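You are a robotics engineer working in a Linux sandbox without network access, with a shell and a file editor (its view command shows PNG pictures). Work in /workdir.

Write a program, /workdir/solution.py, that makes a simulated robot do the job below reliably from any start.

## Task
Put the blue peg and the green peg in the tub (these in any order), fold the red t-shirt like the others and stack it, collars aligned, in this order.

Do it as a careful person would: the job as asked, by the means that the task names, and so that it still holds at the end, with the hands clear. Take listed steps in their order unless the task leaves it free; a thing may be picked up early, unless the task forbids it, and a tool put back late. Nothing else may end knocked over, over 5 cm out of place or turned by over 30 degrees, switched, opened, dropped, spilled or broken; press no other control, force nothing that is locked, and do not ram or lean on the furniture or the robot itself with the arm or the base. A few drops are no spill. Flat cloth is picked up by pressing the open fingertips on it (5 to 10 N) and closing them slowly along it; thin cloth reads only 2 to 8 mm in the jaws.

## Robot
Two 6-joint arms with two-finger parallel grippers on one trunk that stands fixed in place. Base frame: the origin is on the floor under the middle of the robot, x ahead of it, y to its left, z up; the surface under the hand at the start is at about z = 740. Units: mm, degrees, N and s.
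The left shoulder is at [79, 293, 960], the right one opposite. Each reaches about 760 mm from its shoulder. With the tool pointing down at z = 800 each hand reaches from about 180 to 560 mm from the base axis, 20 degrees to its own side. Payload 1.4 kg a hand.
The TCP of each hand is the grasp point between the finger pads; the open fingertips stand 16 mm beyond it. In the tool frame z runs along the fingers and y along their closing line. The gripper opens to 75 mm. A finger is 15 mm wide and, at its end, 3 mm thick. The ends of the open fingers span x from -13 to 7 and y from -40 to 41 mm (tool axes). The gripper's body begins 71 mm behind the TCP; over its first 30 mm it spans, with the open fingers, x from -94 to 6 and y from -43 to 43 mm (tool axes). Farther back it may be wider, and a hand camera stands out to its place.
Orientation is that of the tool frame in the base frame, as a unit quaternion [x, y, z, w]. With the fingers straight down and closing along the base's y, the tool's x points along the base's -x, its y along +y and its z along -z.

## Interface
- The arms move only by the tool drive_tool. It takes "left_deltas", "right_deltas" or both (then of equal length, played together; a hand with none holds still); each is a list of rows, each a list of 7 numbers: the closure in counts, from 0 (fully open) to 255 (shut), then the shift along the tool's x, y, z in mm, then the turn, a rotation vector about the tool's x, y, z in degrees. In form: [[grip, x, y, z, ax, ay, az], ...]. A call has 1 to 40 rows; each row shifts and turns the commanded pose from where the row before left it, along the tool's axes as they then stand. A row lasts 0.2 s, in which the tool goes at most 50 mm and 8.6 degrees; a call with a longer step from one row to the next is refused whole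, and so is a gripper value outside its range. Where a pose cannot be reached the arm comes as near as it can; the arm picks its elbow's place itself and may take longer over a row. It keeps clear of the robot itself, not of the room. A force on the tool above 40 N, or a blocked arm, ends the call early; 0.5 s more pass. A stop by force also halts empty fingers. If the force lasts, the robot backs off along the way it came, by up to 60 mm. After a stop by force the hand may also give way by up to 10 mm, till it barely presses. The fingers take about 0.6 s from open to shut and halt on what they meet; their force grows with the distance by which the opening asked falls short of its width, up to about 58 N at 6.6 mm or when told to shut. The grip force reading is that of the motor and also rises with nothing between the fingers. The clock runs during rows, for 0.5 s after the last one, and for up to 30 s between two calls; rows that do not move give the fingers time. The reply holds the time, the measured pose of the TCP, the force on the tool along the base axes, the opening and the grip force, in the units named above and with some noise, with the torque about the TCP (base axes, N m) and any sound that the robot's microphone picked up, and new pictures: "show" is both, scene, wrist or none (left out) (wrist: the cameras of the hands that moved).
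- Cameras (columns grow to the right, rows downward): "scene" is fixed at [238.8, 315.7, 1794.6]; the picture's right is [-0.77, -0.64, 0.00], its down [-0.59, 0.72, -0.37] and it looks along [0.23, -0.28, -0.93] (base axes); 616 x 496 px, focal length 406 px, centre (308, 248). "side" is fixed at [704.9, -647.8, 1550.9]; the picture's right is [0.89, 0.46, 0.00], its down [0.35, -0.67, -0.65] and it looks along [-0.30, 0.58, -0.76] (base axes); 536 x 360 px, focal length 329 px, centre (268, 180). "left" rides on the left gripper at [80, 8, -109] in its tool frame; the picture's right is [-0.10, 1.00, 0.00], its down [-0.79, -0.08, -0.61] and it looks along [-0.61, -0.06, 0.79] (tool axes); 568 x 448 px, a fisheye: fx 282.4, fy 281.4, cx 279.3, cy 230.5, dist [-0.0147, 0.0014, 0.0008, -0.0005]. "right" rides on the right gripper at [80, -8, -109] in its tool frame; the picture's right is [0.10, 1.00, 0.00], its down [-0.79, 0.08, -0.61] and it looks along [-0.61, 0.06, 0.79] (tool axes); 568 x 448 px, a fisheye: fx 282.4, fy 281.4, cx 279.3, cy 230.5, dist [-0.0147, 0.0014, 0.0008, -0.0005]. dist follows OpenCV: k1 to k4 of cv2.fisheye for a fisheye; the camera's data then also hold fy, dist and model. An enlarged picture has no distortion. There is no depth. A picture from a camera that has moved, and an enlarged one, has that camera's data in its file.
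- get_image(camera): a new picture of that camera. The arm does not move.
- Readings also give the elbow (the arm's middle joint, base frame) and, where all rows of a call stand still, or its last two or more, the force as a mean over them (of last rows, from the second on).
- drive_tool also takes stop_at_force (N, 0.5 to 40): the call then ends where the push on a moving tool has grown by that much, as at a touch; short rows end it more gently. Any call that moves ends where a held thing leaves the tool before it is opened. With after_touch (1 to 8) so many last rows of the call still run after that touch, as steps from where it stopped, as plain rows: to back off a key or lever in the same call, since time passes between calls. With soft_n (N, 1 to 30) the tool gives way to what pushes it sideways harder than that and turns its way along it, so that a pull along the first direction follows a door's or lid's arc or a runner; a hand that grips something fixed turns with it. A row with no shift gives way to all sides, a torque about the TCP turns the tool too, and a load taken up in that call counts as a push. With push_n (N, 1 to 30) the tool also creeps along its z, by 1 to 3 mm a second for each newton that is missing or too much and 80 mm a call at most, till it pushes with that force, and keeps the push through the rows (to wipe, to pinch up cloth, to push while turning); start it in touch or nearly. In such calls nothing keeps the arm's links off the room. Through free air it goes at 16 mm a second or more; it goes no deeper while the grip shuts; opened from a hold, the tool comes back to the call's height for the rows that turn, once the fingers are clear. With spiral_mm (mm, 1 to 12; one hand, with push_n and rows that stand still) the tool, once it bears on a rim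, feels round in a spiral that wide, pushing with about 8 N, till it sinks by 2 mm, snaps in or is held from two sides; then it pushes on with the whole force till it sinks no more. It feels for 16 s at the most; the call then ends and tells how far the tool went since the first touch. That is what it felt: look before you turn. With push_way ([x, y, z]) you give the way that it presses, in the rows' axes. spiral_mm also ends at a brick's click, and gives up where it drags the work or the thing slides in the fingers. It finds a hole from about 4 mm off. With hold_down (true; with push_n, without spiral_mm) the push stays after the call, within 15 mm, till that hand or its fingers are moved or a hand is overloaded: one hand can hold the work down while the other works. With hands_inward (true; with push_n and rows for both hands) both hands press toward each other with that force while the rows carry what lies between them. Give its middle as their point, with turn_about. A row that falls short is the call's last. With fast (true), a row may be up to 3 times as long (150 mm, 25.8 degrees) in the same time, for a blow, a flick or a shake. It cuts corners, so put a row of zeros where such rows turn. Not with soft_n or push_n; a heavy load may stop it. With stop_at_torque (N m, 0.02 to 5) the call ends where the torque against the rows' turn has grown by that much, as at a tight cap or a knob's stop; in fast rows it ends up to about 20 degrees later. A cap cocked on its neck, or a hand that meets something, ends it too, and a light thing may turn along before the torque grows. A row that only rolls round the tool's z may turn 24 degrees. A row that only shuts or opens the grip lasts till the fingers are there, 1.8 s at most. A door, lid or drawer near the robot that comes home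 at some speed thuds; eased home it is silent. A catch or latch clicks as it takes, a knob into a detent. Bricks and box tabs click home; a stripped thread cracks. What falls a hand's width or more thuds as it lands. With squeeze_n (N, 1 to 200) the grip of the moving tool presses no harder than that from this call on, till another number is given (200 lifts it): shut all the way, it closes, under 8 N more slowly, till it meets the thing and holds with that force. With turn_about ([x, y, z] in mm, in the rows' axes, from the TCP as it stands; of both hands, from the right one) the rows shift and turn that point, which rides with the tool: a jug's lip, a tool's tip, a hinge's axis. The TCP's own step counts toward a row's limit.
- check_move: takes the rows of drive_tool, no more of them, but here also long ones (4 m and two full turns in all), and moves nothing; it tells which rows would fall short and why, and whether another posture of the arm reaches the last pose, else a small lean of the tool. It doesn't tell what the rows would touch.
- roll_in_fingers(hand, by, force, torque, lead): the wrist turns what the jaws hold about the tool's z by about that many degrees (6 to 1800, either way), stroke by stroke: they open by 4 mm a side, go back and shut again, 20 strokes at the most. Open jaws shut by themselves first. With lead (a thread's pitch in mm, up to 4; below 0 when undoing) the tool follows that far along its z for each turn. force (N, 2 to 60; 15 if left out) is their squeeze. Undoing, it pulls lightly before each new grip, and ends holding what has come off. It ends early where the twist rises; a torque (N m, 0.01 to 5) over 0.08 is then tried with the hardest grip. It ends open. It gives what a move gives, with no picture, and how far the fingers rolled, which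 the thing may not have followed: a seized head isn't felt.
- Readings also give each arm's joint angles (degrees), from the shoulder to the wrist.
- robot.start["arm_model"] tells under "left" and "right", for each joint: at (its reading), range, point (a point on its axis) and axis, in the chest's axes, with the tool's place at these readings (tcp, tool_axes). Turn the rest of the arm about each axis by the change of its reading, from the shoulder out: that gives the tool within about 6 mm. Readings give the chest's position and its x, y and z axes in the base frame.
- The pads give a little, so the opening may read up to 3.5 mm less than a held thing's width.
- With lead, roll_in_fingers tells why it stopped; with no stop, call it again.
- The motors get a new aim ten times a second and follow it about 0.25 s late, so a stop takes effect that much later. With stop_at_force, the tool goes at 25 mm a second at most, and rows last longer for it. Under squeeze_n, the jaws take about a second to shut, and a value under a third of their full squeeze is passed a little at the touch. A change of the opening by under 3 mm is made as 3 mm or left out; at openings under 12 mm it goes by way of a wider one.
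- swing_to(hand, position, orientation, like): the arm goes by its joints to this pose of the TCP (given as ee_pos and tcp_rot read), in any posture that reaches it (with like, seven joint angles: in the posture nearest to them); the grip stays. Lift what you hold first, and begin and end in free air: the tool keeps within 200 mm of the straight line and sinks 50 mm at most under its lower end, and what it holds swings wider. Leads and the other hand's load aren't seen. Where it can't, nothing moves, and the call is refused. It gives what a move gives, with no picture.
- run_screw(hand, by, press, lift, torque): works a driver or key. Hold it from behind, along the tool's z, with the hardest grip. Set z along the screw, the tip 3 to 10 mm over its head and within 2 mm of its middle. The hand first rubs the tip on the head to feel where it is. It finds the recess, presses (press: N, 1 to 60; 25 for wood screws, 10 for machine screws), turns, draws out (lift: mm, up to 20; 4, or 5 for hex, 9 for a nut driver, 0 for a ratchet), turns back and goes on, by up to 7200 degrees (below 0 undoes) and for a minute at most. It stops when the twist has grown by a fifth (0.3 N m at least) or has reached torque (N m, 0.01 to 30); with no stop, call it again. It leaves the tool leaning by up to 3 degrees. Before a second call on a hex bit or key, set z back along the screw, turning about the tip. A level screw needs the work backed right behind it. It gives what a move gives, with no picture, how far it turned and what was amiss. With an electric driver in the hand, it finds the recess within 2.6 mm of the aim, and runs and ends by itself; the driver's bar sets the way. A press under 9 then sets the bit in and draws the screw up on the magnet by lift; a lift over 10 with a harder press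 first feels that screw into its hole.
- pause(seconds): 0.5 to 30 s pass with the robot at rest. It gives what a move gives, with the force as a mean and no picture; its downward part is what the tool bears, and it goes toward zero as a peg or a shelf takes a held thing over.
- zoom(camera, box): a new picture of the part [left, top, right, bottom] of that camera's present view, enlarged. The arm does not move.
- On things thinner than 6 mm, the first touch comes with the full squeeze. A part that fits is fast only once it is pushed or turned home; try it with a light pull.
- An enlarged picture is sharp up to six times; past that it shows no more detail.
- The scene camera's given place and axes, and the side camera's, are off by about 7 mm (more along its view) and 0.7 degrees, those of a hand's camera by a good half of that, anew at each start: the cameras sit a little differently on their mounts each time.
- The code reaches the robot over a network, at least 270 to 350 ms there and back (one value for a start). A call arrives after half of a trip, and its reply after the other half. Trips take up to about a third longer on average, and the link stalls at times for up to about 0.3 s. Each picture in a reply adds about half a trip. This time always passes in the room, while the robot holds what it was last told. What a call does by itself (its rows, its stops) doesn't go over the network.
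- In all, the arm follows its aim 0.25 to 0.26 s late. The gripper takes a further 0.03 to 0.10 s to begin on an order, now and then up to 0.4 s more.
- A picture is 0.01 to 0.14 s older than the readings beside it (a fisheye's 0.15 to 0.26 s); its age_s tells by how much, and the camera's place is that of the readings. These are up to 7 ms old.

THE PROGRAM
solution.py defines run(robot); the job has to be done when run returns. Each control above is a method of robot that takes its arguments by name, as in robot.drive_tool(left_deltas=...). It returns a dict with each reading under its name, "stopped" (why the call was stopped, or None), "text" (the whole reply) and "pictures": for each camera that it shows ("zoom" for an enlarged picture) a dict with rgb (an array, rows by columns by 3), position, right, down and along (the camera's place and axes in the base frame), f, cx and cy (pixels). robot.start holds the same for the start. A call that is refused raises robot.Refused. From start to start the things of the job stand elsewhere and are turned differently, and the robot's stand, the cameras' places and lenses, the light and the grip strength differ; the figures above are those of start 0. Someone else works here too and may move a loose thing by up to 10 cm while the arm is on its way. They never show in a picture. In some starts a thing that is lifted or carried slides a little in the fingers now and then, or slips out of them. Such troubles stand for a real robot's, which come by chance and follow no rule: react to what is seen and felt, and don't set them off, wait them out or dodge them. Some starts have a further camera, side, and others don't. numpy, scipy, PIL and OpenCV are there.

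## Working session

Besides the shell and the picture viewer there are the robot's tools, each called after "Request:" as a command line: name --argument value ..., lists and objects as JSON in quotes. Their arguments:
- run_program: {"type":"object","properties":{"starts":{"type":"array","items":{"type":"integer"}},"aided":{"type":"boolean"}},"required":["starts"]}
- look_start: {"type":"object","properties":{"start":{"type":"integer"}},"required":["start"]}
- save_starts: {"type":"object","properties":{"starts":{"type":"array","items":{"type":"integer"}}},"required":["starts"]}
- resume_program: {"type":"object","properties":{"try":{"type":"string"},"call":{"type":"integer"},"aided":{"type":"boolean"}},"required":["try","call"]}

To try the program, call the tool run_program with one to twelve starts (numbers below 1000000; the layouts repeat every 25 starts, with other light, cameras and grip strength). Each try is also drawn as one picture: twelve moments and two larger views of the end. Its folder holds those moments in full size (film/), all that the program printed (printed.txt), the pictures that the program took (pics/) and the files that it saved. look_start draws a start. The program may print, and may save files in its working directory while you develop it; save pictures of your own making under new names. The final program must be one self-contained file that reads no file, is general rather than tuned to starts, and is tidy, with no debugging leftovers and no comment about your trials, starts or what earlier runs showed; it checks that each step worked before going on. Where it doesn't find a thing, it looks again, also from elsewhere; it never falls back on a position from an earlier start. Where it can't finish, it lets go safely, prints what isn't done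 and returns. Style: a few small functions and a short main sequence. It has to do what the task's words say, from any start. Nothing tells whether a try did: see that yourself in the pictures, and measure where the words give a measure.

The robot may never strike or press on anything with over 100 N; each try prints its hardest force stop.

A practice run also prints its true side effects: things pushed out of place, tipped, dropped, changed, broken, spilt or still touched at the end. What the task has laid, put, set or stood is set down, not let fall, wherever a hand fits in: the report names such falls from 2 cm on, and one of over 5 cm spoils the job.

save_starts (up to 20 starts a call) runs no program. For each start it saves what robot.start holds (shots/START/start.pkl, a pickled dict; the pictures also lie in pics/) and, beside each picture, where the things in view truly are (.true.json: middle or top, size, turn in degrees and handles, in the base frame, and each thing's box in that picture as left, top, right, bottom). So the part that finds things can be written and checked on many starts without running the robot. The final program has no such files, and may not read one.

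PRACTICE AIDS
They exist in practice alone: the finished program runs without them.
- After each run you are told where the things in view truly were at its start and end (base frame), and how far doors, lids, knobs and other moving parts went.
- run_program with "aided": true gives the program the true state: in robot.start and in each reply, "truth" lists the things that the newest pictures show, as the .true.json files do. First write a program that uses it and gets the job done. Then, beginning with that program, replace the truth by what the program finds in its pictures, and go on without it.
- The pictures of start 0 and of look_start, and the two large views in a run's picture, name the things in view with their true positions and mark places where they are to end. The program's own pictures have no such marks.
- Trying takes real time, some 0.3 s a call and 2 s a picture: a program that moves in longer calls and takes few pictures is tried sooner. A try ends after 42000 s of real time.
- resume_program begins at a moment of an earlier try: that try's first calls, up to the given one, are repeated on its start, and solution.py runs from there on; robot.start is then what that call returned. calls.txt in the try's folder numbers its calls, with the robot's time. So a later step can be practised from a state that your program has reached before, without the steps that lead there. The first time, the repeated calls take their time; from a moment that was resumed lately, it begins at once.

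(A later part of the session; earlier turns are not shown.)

```bash
cd /workdir/fin; cat a_core.py
```

```text
"""Put the blue and the green peg in the tub, then fold the red t-shirt and stack it on the pile.

Places are fingertip places in the base frame (mm), angles are degrees, and forces are newtons.
"""
from contextlib import contextmanager, suppress
from itertools import product

import cv2
import numpy as np
from scipy.ndimage import map_coordinates
from scipy.optimize import least_squares
from scipy.spatial import cKDTree
from scipy.spatial.transform import Rotation

TABLE = 740.0
CLOTH = TABLE + 4.0
MIDDLE = np.array([440.0, 0.0])
UP = np.array([0.0, 0.0, 1.0])
SIDE = {"left": 1, "right": -1}
OPEN, SHUT = 75.0, 0.0


class Trouble(Exception):
    """A step did not work."""


# ---------------------------------------------------------------- geometry

def spin(vector):
    return Rotation.from_rotvec(vector).as_matrix()


def unit(vector):
    return vector / np.linalg.norm(vector)


def turn_between(a, b):
    return Rotation.from_matrix(a.T @ b).as_rotvec()


def degrees_between(a, b):
    return np.degrees(np.linalg.norm(turn_between(a, b)))


def along(degrees):
    return np.array([np.cos(np.radians(degrees)), np.sin(np.radians(degrees))])


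def bearing(vector):
    return np.degrees(np.arctan2(vector[1], vector[0]))


def wrap(degrees, period=360):
    return (degrees + period / 2) % period - period / 2


def at(xy, z):
    return np.array([xy[0], xy[1], z], float)


def attitude(yaw, pitch=0.0, roll=0.0):
    """Tool axes with the fingers down, leaning by pitch toward yaw and by roll to the left of it."""
    lean = Rotation.from_euler("ZXY", [yaw, roll, -pitch], degrees=True)
    return lean.as_matrix() @ np.diag([-1.0, 1.0, -1.0])


def leaning(yaw, toward, degrees):
    """Tool axes with the fingers down at this yaw, then leant over to point toward a bearing."""
    return spin(at(along(toward - 90), 0) * np.radians(degrees)) @ attitude(yaw)


class Frame:
    """Plane coordinates: u along the heading, v to the left of it."""

    def __init__(self, origin, yaw):
        self.origin, self.yaw = np.array(origin, float), yaw
        self.axes = np.array([along(yaw), along(yaw + 90)])

    def local(self, points):
        return (points - self.origin) @ self.axes.T

    def world(self, u, v):
        return self.origin + np.array([u, v]) @ self.axes

    def moved(self, u, v):
        return Frame(self.world(u, v), self.yaw)

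    def toward(self, other, share):
        return Frame(self.origin + (other.origin - self.origin) * share, self.yaw + (other.yaw - self.yaw) * share)

    def headed_near(self, yaw):
        return Frame(self.origin, yaw + wrap(self.yaw - yaw, 180))

    def agrees_with(self, other):
        return np.linalg.norm(self.origin - other.origin) < 15 and abs(wrap(self.yaw - other.yaw, 180)) < 15


def area(outline):
    return cv2.contourArea(outline.astype(np.float32)) if len(outline) else 0.0


def centroid(outline):
    moments = cv2.moments(outline.astype(np.float32))
    return np.array([moments["m10"], moments["m01"]]) / moments["m00"]


def boxed(outline, yaw):
    """Middle frame and size of the rectangle with this heading round an outline."""
    frame = Frame([0, 0], yaw)
    local = frame.local(outline)
    return frame.moved(*(local.min(0) + local.max(0)) / 2), np.ptp(local, axis=0)


def squared(outline, yaw):
    """Middle frame and size of a roughly rectangular outline, headed near yaw."""
    hull = cv2.approxPolyDP(cv2.convexHull(outline.astype(np.float32)), 2, True)[:, 0]
    edges = (np.roll(hull, 1, 0) - hull) @ [1, 1j]
    turn = np.degrees(np.angle(np.sum(np.abs(edges) ** 2 * np.exp(4j * np.angle(edges))))) / 4
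    return boxed(outline, yaw + wrap(turn - yaw, 90))


def mirror_axis(outline):
    """Frame at the centroid of an outline, along its best axis of symmetry."""
    centre, tree = centroid(outline), cKDTree(outline)

    def misfit(yaw):
        frame = Frame(centre, yaw)
        return tree.query(centre + frame.local(outline[::4]) * [1, -1] @ frame.axes)[0].mean()

    rough = min(range(-90, 90, 3), key=misfit)
    return Frame(centre, min(np.arange(rough - 3, rough + 3, 0.2), key=misfit))


def follow(frame, marks, outline):
    """Move a frame so that the marks (in its coordinates) lie on the outline again."""
    tree = cKDTree(outline)

    def misses(x):
        moved = Frame(frame.origin + x[:2], frame.yaw + x[2] / 4)
        return np.r_[tree.query(moved.origin + marks @ moved.axes, k=2)[0].mean(1), 0.05 * x]

    x = np.zeros(3)
    for scale in (10.0, 2.0):
        x = least_squares(misses, x + 1e-3, loss="cauchy", f_scale=scale, x_scale=5).x
    return Frame(frame.origin + x[:2], frame.yaw + x[2] / 4)


# ---------------------------------------------------------------- arms

JOINTS = [0, 1, 3, 4, 5, 6]
FRICTION_LAG = np.radians([0.2, 0.3, 0.95, 1.4, 0.85, 1.0])
LAG_PER_REACH = np.radians([0.0, 2.6, 0.0, 0.0, 0.0, 0.0]) / 1000  # rad / mm
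STEADY_SAG = np.radians([0.0, 0.25, 0.1, 0.0, 0.0, 0.0])
STIFFNESS = np.array([80.0, 80.0, 80.0, 10.0, 10.0, 10.0]) * 1000  # N mm / rad
REST = np.radians([0.0, 18.0, 90.0, 72.0, 90.0, 0.0])
FINGERTIP = np.array([0.0, 0.0, 16.0])
HAND_CAMERA, CAMERA_ROOM = np.array([80.0, 0.0, -109.0]), 44.0
PLATE_CORNER, COLUMN_RADIUS = np.array([157.0, 428.0, 844.0]), 60.0  # of the robot's own base, and under a shoulder
SEARCH_POSES = ((30, 330, 960, 15), (-10, 330, 960, 15), (-50, 330, 960, 15), (0, 200, 880, -25))
SETTLE = dict(rows=4)  # a hand's picture lags behind its readings


class Arm:
    """Kinematics of one arm, with what is known of its errors and of its present command."""

    def __init__(self, name, start):
        model, chest = start["arm_model"][name], np.array(start["chest position"])
        self.name, self.side = name, SIDE[name]
        self.zero = np.radians(model["at"])[JOINTS]
        self.limits = np.radians(model["range"])[JOINTS]
        self.limits[2, 0] = np.radians(18)
        self.points = np.array(model["point"])[JOINTS] + chest
        self.axes = np.array([unit(axis) for axis in np.array(model["axis"])[JOINTS]])
        self.tcp = np.array(model["tcp"]) + chest
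        self.frame = Rotation.from_matrix(np.array(model["tool_axes"]).T).as_matrix()
        self.base = self.points[0, :2]
        self.set_errors(np.zeros(12))
        self.read(start)
        self.restart(self.reading, OPEN)

    def set_errors(self, errors):
        """Take the errors of the joints, of the camera's place, and of the TCP's place in the rest posture."""
        self.joint_error, self.camera_error, at_rest = np.split(errors, [6, 9])
        self.base_error = at_rest + self.chain(REST)[0] - self.chain(REST + self.joint_error)[0]

    def read(self, reply):
        self.q = np.radians(reply[self.name + "_joint angles"])[JOINTS]
        self.width = reply[self.name + "_grip_width"]
        self.reading = (np.array(reply[self.name + "_ee_pos"]),
                        Rotation.from_quat(reply[self.name + "_tcp_rot"]).as_matrix())

    def restart(self, command, gap):
        """Go on from where the arm stands, under the given commanded TCP pose."""
        self.command, self.lead = command, np.zeros(6)
        tip, frame = self.pose()
        self.goal = dict(tip=tip, frame=frame, gap=gap, press=0.0)

    def chain(self, q):
        """TCP, tool axes, joint places and joint axes at these joint angles."""
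        turns = spin(self.axes * (q - self.zero)[:, None])
        frame, shift, points, axes = np.eye(3), np.zeros(3), [], []
        for point, axis, turn in zip(self.points, self.axes, turns):
            points.append(frame @ point + shift)
            axes.append(frame @ axis)
            shift = shift + frame @ (point - turn @ point)
            frame = frame @ turn
        return frame @ self.tcp + shift, frame @ self.frame, np.array(points), np.array(axes)

    def forward(self, q):
        """True fingertip place, tool axes and Jacobian at these joint readings."""
        tcp, frame, points, axes = self.chain(q + self.joint_error)
        tip = tcp + frame @ FINGERTIP
        return tip + self.base_error, frame, np.vstack([np.cross(axes, tip - points).T, axes.T])

    def inverse(self, tip, frame, q=None):
        """Joint readings that bring the fingertips nearest to the pose, and the miss in mm."""
        q = self.zero if q is None else q
        weight = np.array([1, 1, 1, 200, 200, 200])
        for _ in range(40):
            here, axes, jacobian = self.forward(q)
            miss = np.r_[tip - here, axes @ turn_between(axes, frame)] * weight
            if np.abs(miss).max() < 0.1:
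                break
            jacobian = jacobian * weight[:, None]
            step = np.linalg.solve(jacobian.T @ jacobian + 100 * np.eye(6), jacobian.T @ miss)
            q = np.clip(q + step * min(1, 0.4 / np.abs(step).max()), *self.limits.T)
        return q, np.linalg.norm(miss)

    def pose(self):
        return self.forward(self.q)[:2]

    def reading_at(self, tip, frame):
        return self.chain(self.inverse(tip, frame)[0])[:2]

    def shortfall(self):
        """How far the fingertips stand from their goal, as far as friction explains it."""
        return np.clip(self.goal["tip"] - self.pose()[0], -10, 10)

    def reaches(self, tip, frame, elbow=32):
        """Whether a pose is in easy reach, both as the joints are read and as they truly stand."""
        def easy(q, miss, error=0.0):
            room = np.minimum(q + error - self.limits[:, 0], self.limits[:, 1] - q - error)
            return miss < 1 and (q + error)[2] > np.radians(elbow) and room.min() > np.radians(3)

        return easy(*self.inverse(tip, frame)) and easy(*self.inverse(tip + self.base_error, frame), self.joint_error)

    def camera_at(self, tip, frame):
        tcp, axes = self.reading_at(tip, frame)
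        return tcp + axes @ HAND_CAMERA

    def clear_of_base(self, tip, frame):
        camera = self.camera_at(tip, frame)
        from_plate = np.linalg.norm(np.maximum(np.abs(camera) - PLATE_CORNER, 0))
        return min(from_plate, np.linalg.norm(camera[:2] - self.base) - COLUMN_RADIUS) > CAMERA_ROOM

    def least_lean(self, tips, yaw, toward=None, least=0):
        """Tool axes with this yaw, leaning as little as brings these places into easy reach, clear of the base."""
        outward = [leaning(yaw, yaw if toward is None else toward, degrees) for degrees in range(least, 56, 2)]
        for frame in outward + [leaning(yaw, 180, degrees) for degrees in range(2, 32, 2)]:
            if all(self.clear_of_base(tip, frame) and self.reaches(tip, frame) for tip in tips):
                return frame
        raise Trouble(f"the {self.name} hand cannot reach {tips[0].round()}")

    def way_up(self):
        """A place well above the table that the hand reaches with its present tool axes."""
        tip, frame = self.goal["tip"], self.goal["frame"]
        for height, pull in product((max(tip[2], 885), 850, 820), range(0, 200, 20)):
            place = at(tip[:2] + pull * unit(self.base - tip[:2]), height)
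            if self.reaches(place, frame, elbow=26):
                return place
        return tip

    def joints_for(self, tip, frame, q):
        """Joint readings for a pose. Where the wrist cannot bend enough, the fingers lean away from the shoulder."""
        hinge = at(along(bearing(tip[:2] - self.base) - 90), 0)
        for degrees, allowed in [(degrees, 2) for degrees in range(0, 22, 2)] + [(0, 16)]:
            target, miss = self.inverse(tip, spin(hinge * np.radians(degrees)) @ frame, q)
            if miss < allowed:
                return target
        raise Trouble(f"the {self.name} hand cannot reach {tip.round()}")

    def commands(self, goals):
        """TCP poses to command so that the soft, sticky joints follow these goals."""
        q, poses = self.q, []
        for goal in goals:
            target = self.joints_for(goal["tip"], goal["frame"], q)
            travel, q = target - q, target
            self.lead = self.lead + np.minimum(1, (travel / np.radians(0.4)) ** 2) * (np.sign(travel) - self.lead)
            lag = FRICTION_LAG + LAG_PER_REACH * np.linalg.norm(self.chain(q)[2][4, :2] - self.base)
            push = -goal["press"] * self.forward(q)[2][2] / STIFFNESS
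            poses.append(self.chain(np.clip(q + self.lead * lag - STEADY_SAG + push, *self.limits.T))[:2])
        return poses

    def rows_to(self, pose, gap, count):
        """So many rows of drive_tool that lead the command to a TCP pose."""
        (place, frame), self.command = self.command, pose
        shift, turn = (pose[0] - place) / count, turn_between(frame, pose[1]) / count
        grip = int(round(255 * (1 - gap / OPEN)))
        return [[grip, *(shift @ frame @ spin(turn * k)).tolist(), *np.degrees(turn).tolist()] for k in range(count)]


def blend(a, b, share):
    goal = {key: a[key] + (b[key] - a[key]) * share for key in ("tip", "gap", "press")}
    return dict(goal, frame=a["frame"] @ spin(turn_between(a["frame"], b["frame"]) * share))


def raised(stage, height):
    return {arm: dict(key, tip=key["tip"] + height * UP) for arm, key in stage.items()}


class Rig:
    """The robot, driven by fingertip goals in the calibrated frame.

    A key changes some of a hand's goal (tip, frame, gap, press), in so many rows or at so long a step.
    A stage holds one key for every arm that takes part.
    """

    def __init__(self, robot):
        self.robot = robot
        self.left, self.right = self.arms = [Arm(name, robot.start) for name in SIDE]
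        self.scene, self.scene_error = robot.start["pictures"]["scene"], np.zeros(6)
        self.parked = set()

    def nearer_arm(self, *places):
        return min(self.arms, key=lambda arm: max(np.linalg.norm(place - arm.base) for place in places))

    def take(self, reply):
        for arm in self.arms:
            arm.read(reply)
        return reply

    def move(self, arm, *keys, **options):
        return self.together(*[{arm: key} for key in keys], **options)

    def together(self, *stages, step=35.0, **options):
        """Lead the arms through these stages, in step."""
        goals = {arm: [arm.goal] for arm in stages[0]}
        for stage in stages:
            legs = {arm: (goals[arm][-1], {**goals[arm][-1], **key}) for arm, key in stage.items()}
            count = int(np.ceil(max(max(end.get("rows", 1), degrees_between(start["frame"], end["frame"]) / 6.5,
                                        np.linalg.norm(end["tip"] - start["tip"]) / end.get("step", step))
                                    for start, end in legs.values())))
            for arm, (start, end) in legs.items():
                goals[arm] += [blend(start, end, (i + 1) / count) for i in range(count)]
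        rows = {arm: [] for arm in goals}
        for i, poses in enumerate(zip(*[arm.commands(goals[arm][1:]) for arm in goals]), 1):
            count = int(np.ceil(max(max(np.linalg.norm(place - arm.command[0]) / 49,
                                        degrees_between(arm.command[1], frame) / 8.5, 1)
                                    for arm, (place, frame) in zip(goals, poses))))
            for arm, pose in zip(goals, poses):
                arm.goal = goals[arm][i]
                rows[arm] += arm.rows_to(pose, arm.goal["gap"], count)
        return self.play(rows, options)

    def play(self, rows, options):
        """Drive the rows, and make sure that they were played to their end."""
        self.parked -= set(rows)
        total = max(map(len, rows.values()))
        for first in range(0, total, 40):
            deltas = {arm.name + "_deltas": rows[arm][first:first + 40] for arm in rows}
            reply = self.take(self.robot.drive_tool(**deltas, **(options if first + 40 >= total else {})))
            if reply["stopped"] or "out of reach" in reply["text"]:
                for arm in rows:
                    arm.restart(arm.reading, arm.goal["gap"])
                    if not reply["stopped"]:
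                        with suppress(Trouble):
                            self.swing(arm, *arm.pose())
                raise Trouble(reply["stopped"] or "a hand fell short of its way")
        return reply

    def swing(self, arm, tip, frame):
        tcp, axes = arm.reading_at(tip, frame)
        for _ in range(3):
            with suppress(self.robot.Refused):
                self.take(self.robot.swing_to(hand=arm.name, position=tcp.tolist(),
                                              orientation=Rotation.from_matrix(axes).as_quat().tolist()))
                arm.restart((tcp, axes), arm.goal["gap"])
                self.parked.discard(arm)
                return
            self.robot.pause(seconds=1)
        raise Trouble(f"the {arm.name} arm finds no way to {tip.round()}")

    def park(self, *arms):
        """Swing the arms out to the sides, clear of the scene camera's view of the table."""
        for arm in arms or self.arms:
            if arm not in self.parked:
                self.swing(arm, at(arm.base + 300 * along(80 * arm.side), 960), attitude(80 * arm.side))
                self.parked.add(arm)

    def approach(self, arm, xy):
        """Bring a parked arm over the table, short of a place."""
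        if arm in self.parked:
            heading = bearing(xy - arm.base)
            reach = np.clip(np.linalg.norm(xy - arm.base), 300, 380)
            self.swing(arm, at(arm.base + reach * along(heading), 900), attitude(heading))

    def retreat(self, *arms):
        """Draw the hands up and back, and park them."""
        self.together({arm: dict(tip=arm.way_up()) for arm in arms}, step=45)
        self.park(*arms)

    def touch_down(self, stage):
        """Lower the hands from above till they press lightly. Gives how much higher each met the floor."""
        self.together(raised(stage, 22), {arm: dict(key, step=8) for arm, key in stage.items()},
                      dict.fromkeys(stage, dict(press=5.0, rows=2)))
        return {arm: -arm.shortfall()[2] for arm in stage}

    def look(self, centre, radius):
        """An enlarged scene picture of the table round this place."""
        pixels = project(self.scene, np.array([at(centre + radius * along(a), TABLE) for a in range(0, 360, 30)]))
        size = np.array(self.scene["rgb"].shape[1::-1])
        box = np.r_[np.clip(pixels.min(0), 0, size - 20), np.clip(pixels.max(0), 20, size)]
        picture = self.robot.zoom(camera="scene", box=[int(b) for b in box])["pictures"]["zoom"]
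        return shifted(picture, self.scene_error[:3], spin(self.scene_error[3:]))

    def peek(self, arm, *keys):
        """Move a hand, and give its camera's picture with the camera's calibrated place."""
        picture = self.move(arm, *keys, SETTLE, show="wrist")["pictures"][arm.name]
        return mounted(picture, arm, arm.reading, arm.q)

    def views(self, centre, radius):
        """Pictures of the table: from above first, then more widely, then from the hands."""
        self.park()
        yield self.look(centre, radius)
        yield self.look(MIDDLE, 700)
        for arm in self.arms:
            for heading, reach, height, pitch in SEARCH_POSES:
                heading *= arm.side
                self.swing(arm, at(arm.base + reach * along(heading), height), attitude(heading, pitch))
                yield self.peek(arm)
            self.park(arm)

    def find(self, finder, name, centre=MIDDLE, radius=600):
        for picture in self.views(centre, radius):
            if (found := finder(picture)) is not None:
                self.park()
                return found
        raise Trouble(f"{name} is nowhere to be seen")


def let_go_safely(rig, trouble):
    """Set down whatever the hands still hold, open them and park the arms."""
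    print("trouble:", trouble)
    anyway = suppress(Trouble, rig.robot.Refused)
    busy = [arm for arm in rig.arms if arm not in rig.parked]
    if holding := [arm for arm in busy if arm.goal["gap"] == SHUT and arm.width > 1.2]:
        with anyway:
            rig.together({arm: dict(tip=at(arm.goal["tip"], TABLE + 10), press=0.0) for arm in holding},
                         step=10, stop_at_force=14)
    for arm in busy:
        with anyway:
            rig.move(arm, dict(gap=max(34.0, arm.goal["gap"]), press=0.0, rows=3), dict(rows=2), squeeze_n=200)
        for height in range(int(arm.goal["tip"][2]) + 20, int(TABLE) + 100, 20):
            with anyway:
                rig.move(arm, dict(tip=at(arm.goal["tip"], height)))
        with anyway:
            rig.move(arm, dict(tip=arm.way_up()))
        with anyway:
            rig.park(arm)


@contextmanager
def attempt(rig):
    """A step that may go wrong: the hands then let go, and the caller looks at the work anew."""
    try:
        yield
    except Trouble as trouble:
        let_go_safely(rig, trouble)


# ---------------------------------------------------------------- pictures

def shifted(picture, shift, turn):
    axes = {key: turn @ np.array(picture[key]) for key in ("right", "down", "along")}
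    return {**picture, **axes, "position": picture["position"] + shift}


def mounted(picture, arm, reading, q):
    """A hand camera's picture with the camera's place corrected for the arm's errors."""
    tip, frame, _ = arm.forward(q)
    turn = frame @ reading[1].T
    place = tip + frame @ (arm.camera_error - FINGERTIP) + turn @ (picture["position"] - reading[0])
    return shifted(picture, place - picture["position"], turn)


def project(picture, points):
    offset = points - picture["position"]
    x, y, z = (offset @ picture[key] for key in ("right", "down", "along"))
    if picture.get("model") == "fisheye":
        radius = np.hypot(x, y) + 1e-9
        angle = np.arctan2(radius, z)
        z = radius / (angle * np.polyval([*picture["dist"][::-1], 1], angle ** 2))
    return np.stack([picture["cx"] + picture["f"] * x / z,
                     picture["cy"] + picture.get("fy", picture["f"]) * y / z], -1)


def rays(picture, pixels):
    x = (pixels[:, 0] - picture["cx"]) / picture["f"]
    y = (pixels[:, 1] - picture["cy"]) / picture.get("fy", picture["f"])
    z = np.ones_like(x)
    if picture.get("model") == "fisheye":
        angle = radius = np.hypot(x, y) + 1e-9
        for _ in range(4):
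            angle = radius / np.polyval([*picture["dist"][::-1], 1], angle ** 2)
        z = radius / np.tan(angle)
    directions = np.c_[x, y, z] @ np.array([picture["right"], picture["down"], picture["along"]])
    return directions / np.linalg.norm(directions, axis=1, keepdims=True)


def on_plane(picture, pixels, height):
    directions = rays(picture, pixels)
    drop = np.minimum(directions[:, 2:], -1e-3)
    return (picture["position"] + directions * (height - picture["position"][2]) / drop)[:, :2]


def top_view(picture, centre, radius, height, pitch):
    """Colours and places on a level square round a place, rows along x and columns along y."""
    steps = np.arange(-radius, radius + pitch / 2, pitch)
    x, y = np.meshgrid(centre[0] + steps, centre[1] + steps, indexing="ij")
    pixels = project(picture, np.dstack([x, y, np.full_like(x, height)])).astype(np.float32)
    return cv2.remap(np.ascontiguousarray(picture["rgb"]), pixels, None, cv2.INTER_LINEAR), np.dstack([x, y])


def channels(rgb):
    return cv2.split(cv2.GaussianBlur(rgb.astype(np.float32), (0, 0), 0.8) + 4)


def redness(rgb):
    r, g, b = channels(rgb)
    return (r - np.maximum(g, 0.8 * b)) / (r + g) - np.maximum(0, (g - b) / (r + g))


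def yellowness(rgb):
    r, g, b = channels(rgb)
    return (np.minimum(r, 1.3 * g) - b) / (r + b)


def tint(rgb, colour):
    """How blue or green each pixel is."""
    r, g, b = channels(rgb)
    own, other = (b, g) if colour == "blue" else (g, b)
    return (own - np.maximum(r, other)) / own


def largest_contour(mask):
    found = cv2.findContours(mask.astype(np.uint8), cv2.RETR_EXTERNAL, cv2.CHAIN_APPROX_NONE)[0]
    return max(found, key=cv2.contourArea)[:, 0] if found else np.zeros((0, 2), int)


def red_contour(picture):
    red, light = redness(picture["rgb"]) > 0.24, channels(picture["rgb"])[0]
    return largest_contour(red & (light > 0.25 * np.percentile(light[red], 90)) if red.any() else red)


def red_outline(picture, height):
    """The red t-shirt's outline at this height, or None."""
    outline = on_plane(picture, red_contour(picture), height)
    return outline if area(outline) > 10000 else None


def find_red(rig, centre, radius, height):
    return rig.find(lambda picture: red_outline(picture, height), "the red t-shirt", centre, radius)


def edge_pixels(picture):
    """Points of the shirt's outline where it borders on bare table."""
    pixels = red_contour(picture)
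    cols, rows = pixels.T
    down, right = np.gradient(cv2.GaussianBlur(redness(picture["rgb"]), (0, 0), 1.5))
    outward = -np.c_[right[rows, cols], down[rows, cols]]
    outward /= np.linalg.norm(outward, axis=1, keepdims=True) + 1e-9
    size = np.array(picture["rgb"].shape[1::-1])
    beyond = np.clip(pixels + 5 * outward, 0, size - 1).astype(int)
    r, g, b = cv2.GaussianBlur(picture["rgb"], (0, 0), 1)[beyond[:, 1], beyond[:, 0]].astype(float).T
    clear = (r > 55) & (r > 1.03 * b) & (r < 1.5 * g) & (pixels.min(1) > 5) & ((size - pixels).min(1) > 6)
    return (pixels + 0.5 * outward)[clear]


def shirt_frame(outline):
    """Frame of a flat shirt: the origin at its collar, u toward its hem."""
    frame = mirror_axis(outline)
    u, v = frame.local(outline).T
    if u[np.abs(v).argmax()] > 0:
        frame, u = Frame(frame.origin, wrap(frame.yaw + 180)), -u
    return frame.moved(u.min(), 0)


# ---------------------------------------------------------------- calibration

SCENE_SPREAD = np.r_[5, 5, 8, np.radians([0.5, 0.5, 0.5])]
ARM_SPREAD = np.r_[np.radians([0.6, 0.6, 0.8, 2.5, 2, 2]), 3, 3, 3, 2.5, 2.5, 2.5]
VIEWPOINTS = ((200, 230, 850, 0), (350, 130, 810, 0), (230, 30, 810, -20),  # u, v over the shirt, z, yaw
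              (130, -140, 810, -55), (70, 70, 830, -80), (120, 170, 880, -40))


def edge_views(rig, arm, shirt):
    """What one hand sees of the shirt's edge from several poses."""
    rig.swing(arm, at(arm.base + [320, 0], 920), attitude(0))
    for u, v, z, yaw in VIEWPOINTS:
        tip = at(shirt.world(u, v * arm.side), z)
        with suppress(Trouble):
            frame = arm.least_lean([tip], yaw * arm.side, least=6)
            picture = rig.move(arm, dict(tip=tip, frame=frame), SETTLE, show="wrist")["pictures"][arm.name]
            pixels = edge_pixels(picture)[::5]
            steepness = -rays(picture, pixels)[:, 2]
            pixels, steepness = pixels[steepness > 0.2], steepness[steepness > 0.2]
            blur = (picture["position"][2] - TABLE) / steepness ** 2 / picture["f"]
            yield arm, arm.reading, arm.q, picture, pixels, 1 / (1 + blur)
    rig.park(arm)


def fit_errors(rig, overview, views, margin=150):
    """Fit camera and joint errors so that all pictures agree on the shirt's outline. Gives the misfit."""
    mask = np.zeros(np.add(overview["rgb"].shape[:2], 2 * margin), np.uint8)
    cv2.fillPoly(mask, [red_contour(overview).astype(np.int32) + margin], 1)
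    distance = cv2.distanceTransform(1 - mask, cv2.DIST_L2, 5) - cv2.distanceTransform(mask, cv2.DIST_L2, 5)
    distance = cv2.GaussianBlur(distance - 0.5 * np.sign(distance), (0, 0), 1).astype(float)
    distance *= (overview["position"][2] - TABLE) / overview["f"]

    def residuals(x, scale):
        rig.scene_error = x[:6] * SCENE_SPREAD
        for arm, errors in zip(rig.arms, x[6:].reshape(2, -1) * ARM_SPREAD):
            arm.set_errors(errors)
        scene, misses = shifted(overview, rig.scene_error[:3], spin(rig.scene_error[3:])), []
        for arm, reading, q, picture, pixels, weights in views:
            points = on_plane(mounted(picture, arm, reading, q), pixels, CLOTH)
            seen = project(scene, np.c_[points, np.full(len(points), CLOTH)]) + margin
            misses.append(weights * map_coordinates(distance, seen.T[::-1], order=1, mode="nearest"))
        misses = np.concatenate(misses)
        return np.r_[np.sign(misses) * scale * np.sqrt(np.log1p((misses / scale) ** 2)) / 3, x]

    x = np.zeros(len(SCENE_SPREAD) + 2 * len(ARM_SPREAD))
    for scale in (20.0, 6.0, 1.5):
        x = least_squares(residuals, x, args=(scale,), max_nfev=12).x
    return 3 * np.median(np.abs(residuals(x, 1e3)[:-len(x)]))


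def calibrate(rig):
    """Learn where the cameras and fingertips truly are, with the flat shirt as the pattern."""
    for _ in range(3):
        rig.scene_error = np.zeros(6)
        outline = find_red(rig, MIDDLE, 400, CLOTH)
        overview, shirt = rig.look(centroid(outline), 380), shirt_frame(outline)
        if fit_errors(rig, overview, [view for arm in rig.arms for view in edge_views(rig, arm, shirt)]) < 2.5:
            return
    raise Trouble("the cameras do not agree on where the red t-shirt lies")
```

```bash
pkill -f fullerr.py; cd /workdir/fin; tail -5 dry.txt; cat b_pegs.py
```

```text
134 111 {'lean slide_key': 4} []
135 111 {} []
136 112 {'lean slide_key': 6, 'BODY l:pinch_edges': (0, 6)} []
137 112 {} []
138 108 {} []


# ---------------------------------------------------------------- pegs

PEG_LENGTH, PEG_HEIGHT, PEG_GAP, PEG_SQUEEZE = 82.0, 15.0, 50.0, 15
TUB_SIZE, TUB_RIM, TUB_FLOOR = np.array([130.0, 100.0]), TABLE + 50, TABLE + 4
CARRY, CLOTH_CLEARANCE = TUB_RIM + 30, 8.0
BETWEEN_ARMS = np.array([400.0, 0.0])
PEG_LEAST_X, RAKE_LEAST_X = 222.0, 180.0  # clear of the robot's own base


def cloth_near(picture, measure, level, place):
    return np.mean(measure(top_view(picture, place, 40, TABLE + 10, 2.0)[0]) > level) > 0.1


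def find_peg(picture, colour, centre=MIDDLE, radius=650, tolerance=2.2):
    """Frame along the peg of this colour, or None."""
    rgb, places = top_view(picture, centre, radius + 50, TABLE + PEG_HEIGHT / 2, 1.5)
    strength, best = tint(rgb, colour), (tolerance, None)
    for level in (0.35, 0.25, 0.17, 0.1, 0.0, -0.2):
        _, labels, stats, _ = cv2.connectedComponentsWithStats((strength > level).astype(np.uint8))
        for label in np.flatnonzero((stats[:, 4] > 200) & (stats[:, 2:4].max(1) < 75)):
            blob = (labels == label).astype(np.uint8)
            ring = cv2.dilate(blob, np.ones((15, 15))) - cv2.dilate(blob, np.ones((7, 7)))
            own, around = np.percentile(strength[blob > 0], 80), np.percentile(strength[ring > 0], 80)
            points = places[blob > 0]
            frame, size = boxed(points, bearing(np.linalg.svd(points - points.mean(0), full_matrices=False)[2][0]))
            misfit = abs(size[0] - PEG_LENGTH) / 8 + abs(size[1] - 26) / 12 + max(0, 0.3 - own + around) * 8
            near = np.linalg.norm(frame.origin - centre) < radius and 150 < frame.origin[0] < 850
            if misfit < best[0] and own > 0.08 and near and not cloth_near(picture, yellowness, 0.28, frame.origin):
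                best = misfit, frame
    return best[1]


def find_tub(picture, centre=MIDDLE, radius=550):
    """Frame along the tub, known by its bright rim, or None."""
    rgb, places = top_view(picture, centre, radius + 90, TUB_RIM, 2.0)
    light = np.log(cv2.GaussianBlur(rgb.astype(np.float32), (0, 0), 0.7).min(2) + 10)
    seen = cv2.erode((rgb.max(2) > 12).astype(np.uint8), np.ones((7, 7)))
    slopes = np.dstack(np.gradient(light)) * seen[..., None]
    slopes = (slopes / (np.linalg.norm(slopes, axis=2, keepdims=True) + 0.03)).astype(np.float32)
    grid, best = np.dstack(np.mgrid[-90:91:2, -90:91:2]), (0.38, None)
    for yaw in range(-180, 0, 3):
        corner = np.abs(Frame([0, 0], yaw).local(grid)) - TUB_SIZE / 2 + 20
        outside = np.linalg.norm(np.maximum(corner, 0), axis=2) + np.minimum(corner.max(2), 0) - 20
        rim = np.exp(-((outside + 1.5) / 3) ** 2) + 0.7 / (1 + np.exp(np.clip(outside, -30, 30)))
        pattern = np.dstack(np.gradient(rim)).astype(np.float32)
        match = cv2.matchTemplate(slopes, pattern, cv2.TM_CCORR) / np.linalg.norm(pattern, axis=2).sum()
        row, column = np.unravel_index(match.argmax(), match.shape)
        if match[row, column] > best[0]:
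            best = match[row, column], Frame(places[row + 45, column + 45], yaw)
    return best[1]


def lies_in(tub, picture, colour):
    rgb, places = top_view(picture, tub.origin, 80, TUB_FLOOR + PEG_HEIGHT, 1.0)
    inside = (np.abs(tub.local(places)) < TUB_SIZE / 2).all(2) & (rgb.max(2) > 40)
    return np.count_nonzero((tint(rgb, colour) > 0.15) & inside) > 200


def low_tip(xy, floor, frame, gap):
    """The fingertips' place at which the lower one just clears the floor."""
    return at(xy, floor + 2 + gap / 2 * abs(frame[2, 1]) + 8 * abs(frame[2, 0]))


def grip_axes(arm, xy, yaw, spare=0, veer=0):
    """Tool axes for working at a place or a little beyond it, with the jaws closing across a direction."""
    heading = bearing(xy - arm.base)
    return arm.least_lean([at(xy, TABLE), at(xy + spare * along(heading), CARRY + 10)], yaw, heading + veer)


def peg_axes(arm, peg):
    """Tool axes and opening for a peg. Far out the jaws stay level, and turn a crosswise peg as they close."""
    across, choices = peg.yaw - bearing(peg.origin - arm.base), []
    for turn, veer in product(across * np.array([0, 0.2, 0.4]), repeat=2):
        with suppress(Trouble):
            frame = grip_axes(arm, peg.origin, peg.yaw - turn, veer=veer)
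            choices.append((abs(frame[2, 1]) + frame[2, 2] / 2 + abs(turn) / 250, frame, PEG_GAP + abs(turn) / 2))
    if not choices:
        raise Trouble(f"the {arm.name} hand cannot reach the peg")
    return min(choices, key=lambda choice: choice[0])[1:]


def check_peg_held(arm):
    if arm.width < 6:
        raise Trouble("the peg is not in the jaws")


def rise_off_cloth(rig, arm, tip):
    """Lift the fingertips till they are clear of the cloth they touch. Gives how far their goal had to rise."""
    clear, rise = arm.pose()[0][2] + CLOTH_CLEARANCE, 0.0
    for _ in range(5):
        missing = clear - arm.pose()[0][2]
        if missing < 1.5:
            return rise
        rise += missing
        rig.move(arm, dict(tip=tip + rise * UP, press=0.0, rows=2), dict(rows=1))
    raise Trouble("the fingertips do not come clear of the cloth")


def take_peg(rig, arm, colour, peg):
    """Grip a peg across its middle and lift it. Gives its axis in the tool's frame."""
    rig.approach(arm, peg.origin)
    for _ in range(4):
        expected = peg.headed_near(bearing(peg.origin - arm.base))
        frame, gap = peg_axes(arm, expected)
        above = at(peg.origin, TABLE + 300 * (1 + frame[2, 2])) - 85 * frame[:, 2]
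        picture = rig.peek(arm, dict(tip=above, frame=frame, gap=gap))
        peg = find_peg(picture, colour, peg.origin, 130, 3.2)
        if peg is None:
            raise Trouble(f"the {colour} peg is not where it was seen")
        if peg.agrees_with(expected):
            break
    frame, gap = peg_axes(arm, peg.headed_near(expected.yaw))
    floor = TABLE + rig.touch_down({arm: dict(tip=low_tip(peg.origin, TABLE, frame, gap), frame=frame, gap=gap)})[arm]
    place = peg.origin + arm.shortfall()[:2] / 2
    if cloth_near(picture, redness, 0.24, peg.origin):
        floor += rise_off_cloth(rig, arm, low_tip(place, floor, frame, gap))
    rig.move(arm, dict(tip=low_tip(place, floor, frame, gap), press=0.0, rows=2),
             dict(tip=low_tip(place, floor, frame, 22), gap=SHUT, rows=4), dict(rows=3), squeeze_n=PEG_SQUEEZE)
    rig.move(arm, dict(tip=at(peg.origin, CARRY), step=20))
    check_peg_held(arm)
    return frame.T @ unit(np.cross(frame[:, 1], UP))


def rake_out(rig, colour, peg):
    """Draw a peg away from the robot's base under the fingertips."""
    arm = rig.nearer_arm(peg.origin)
    rig.approach(arm, peg.origin + [150, 0])
    picture = rig.peek(arm, dict(tip=at((265, peg.origin[1]), 810), frame=leaning(0, 180, 30), gap=OPEN))
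    peg = (find_peg(picture, colour, peg.origin, 130, 3.2) or peg).headed_near(0)
    place = at(np.maximum(peg.world(15, 0), [RAKE_LEAST_X, -np.inf]), TABLE + PEG_HEIGHT)
    rig.touch_down({arm: dict(tip=place, gap=10.0)})
    rig.move(arm, dict(tip=place + [100, 0, 0], step=6), dict(tip=place + [100, 0, 60], press=0.0, step=15))
    rig.retreat(arm)


def set_down(rig, arm, tip, frame):
    """Lower the held peg from above this place, let it go and rise again."""
    rig.move(arm, dict(tip=at(tip, CARRY), frame=frame, step=30), dict(rows=1), dict(tip=tip + 14 * UP, step=12))
    check_peg_held(arm)
    rig.move(arm, dict(tip=tip + arm.shortfall(), step=6), dict(rows=1), dict(gap=34.0, rows=2), dict(rows=2))
    rig.move(arm, dict(tip=at(tip, CARRY), step=15), squeeze_n=200)


def pass_across(rig, arm, colour, peg):
    """Lay a peg where the other hand can take it."""
    take_peg(rig, arm, colour, peg)
    turn = bearing(BETWEEN_ARMS - arm.base) - bearing(peg.origin - arm.base)
    frame = spin(UP * np.radians(turn)) @ arm.goal["frame"]
    set_down(rig, arm, low_tip(BETWEEN_ARMS, CLOTH + 4, frame, 34), frame)
    rig.retreat(arm)


def tub_pose(arm, tub, floor, axis):
    """The lowest pose of the hand at which peg and fingers fit into the tub's opening."""
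    fingers = [[x, y * (20 + back / 4), -back] for back in range(0, 90, 5)
               for x, y in product((7, -13 - 0.93 * back), (-1, 1))]
    peg = [axis * end * PEG_LENGTH / 2 + [0, side, 0] for end, side in product((-1, 1), (-12, 12))]
    poses = []
    for turn, spare in product((0, -12, 12, -25, 25), (0, 12, 25)):
        with suppress(Trouble):
            frame = grip_axes(arm, tub.origin, tub.yaw + turn, spare)
            points = np.array(peg + fingers) @ frame.T
            for height in np.arange(floor + 5 - points[:, 2].min(), TUB_RIM, 2):
                box, size = boxed(points[height + points[:, 2] < TUB_RIM + 4, :2], tub.yaw)
                if (size < TUB_SIZE - 24).all():
                    if arm.reaches(at(tub.origin - box.origin, CARRY + 20), frame, elbow=28):
                        poses.append((at(tub.origin - box.origin, height), frame))
                    break
    if not poses:
        raise Trouble("the hand does not fit into the tub")
    return min(poses, key=lambda pose: pose[0][2])


def put_in_tub(rig, arm, colour, peg, tub, floor):
    """Lay a peg in the tub. Tells whether it is then seen there."""
    axis = take_peg(rig, arm, colour, peg)
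    for _ in range(4):
        heading = bearing(tub.origin - arm.base)
        expected = tub.headed_near(heading)
        tip, frame = tub_pose(arm, expected, floor, axis)
        picture = rig.peek(arm, dict(tip=at(arm.base + 400 * along(heading), CARRY + 30), frame=attitude(heading),
                                     step=30), dict(tip=at(tip, CARRY + 20), frame=frame, step=30))
        check_peg_held(arm)
        tub = find_tub(picture, tub.origin, 130) or find_tub(rig.look(tub.origin, 250), tub.origin, 150) or tub
        if tub.agrees_with(expected):
            break
    set_down(rig, arm, *tub_pose(arm, tub.headed_near(expected.yaw), floor, axis))
    picture = rig.peek(arm, dict(tip=arm.way_up()))
    rig.park(arm)
    return lies_in(tub, picture, colour)


def stow_peg(rig, colour, floor):
    """Get a peg into the tub, on top of what lies there up to this height."""
    for _ in range(9):
        with attempt(rig):
            peg = rig.find(lambda picture: find_peg(picture, colour), f"the {colour} peg")
            tub = rig.find(find_tub, "the tub")
            if (np.abs(tub.local(peg.origin)) < TUB_SIZE / 2 + 5).all():
                return
            near, far = sorted(rig.arms, key=lambda arm: np.linalg.norm(tub.origin - arm.base))
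            if peg.origin[0] < PEG_LEAST_X:
                rake_out(rig, colour, peg)
            elif peg.origin[1] * far.side > 0 and np.linalg.norm(peg.origin - near.base) > 520:
                pass_across(rig, far, colour, peg)
            elif put_in_tub(rig, near, colour, peg, tub, floor):
                return
    raise Trouble(f"the {colour} peg is not in the tub")
```

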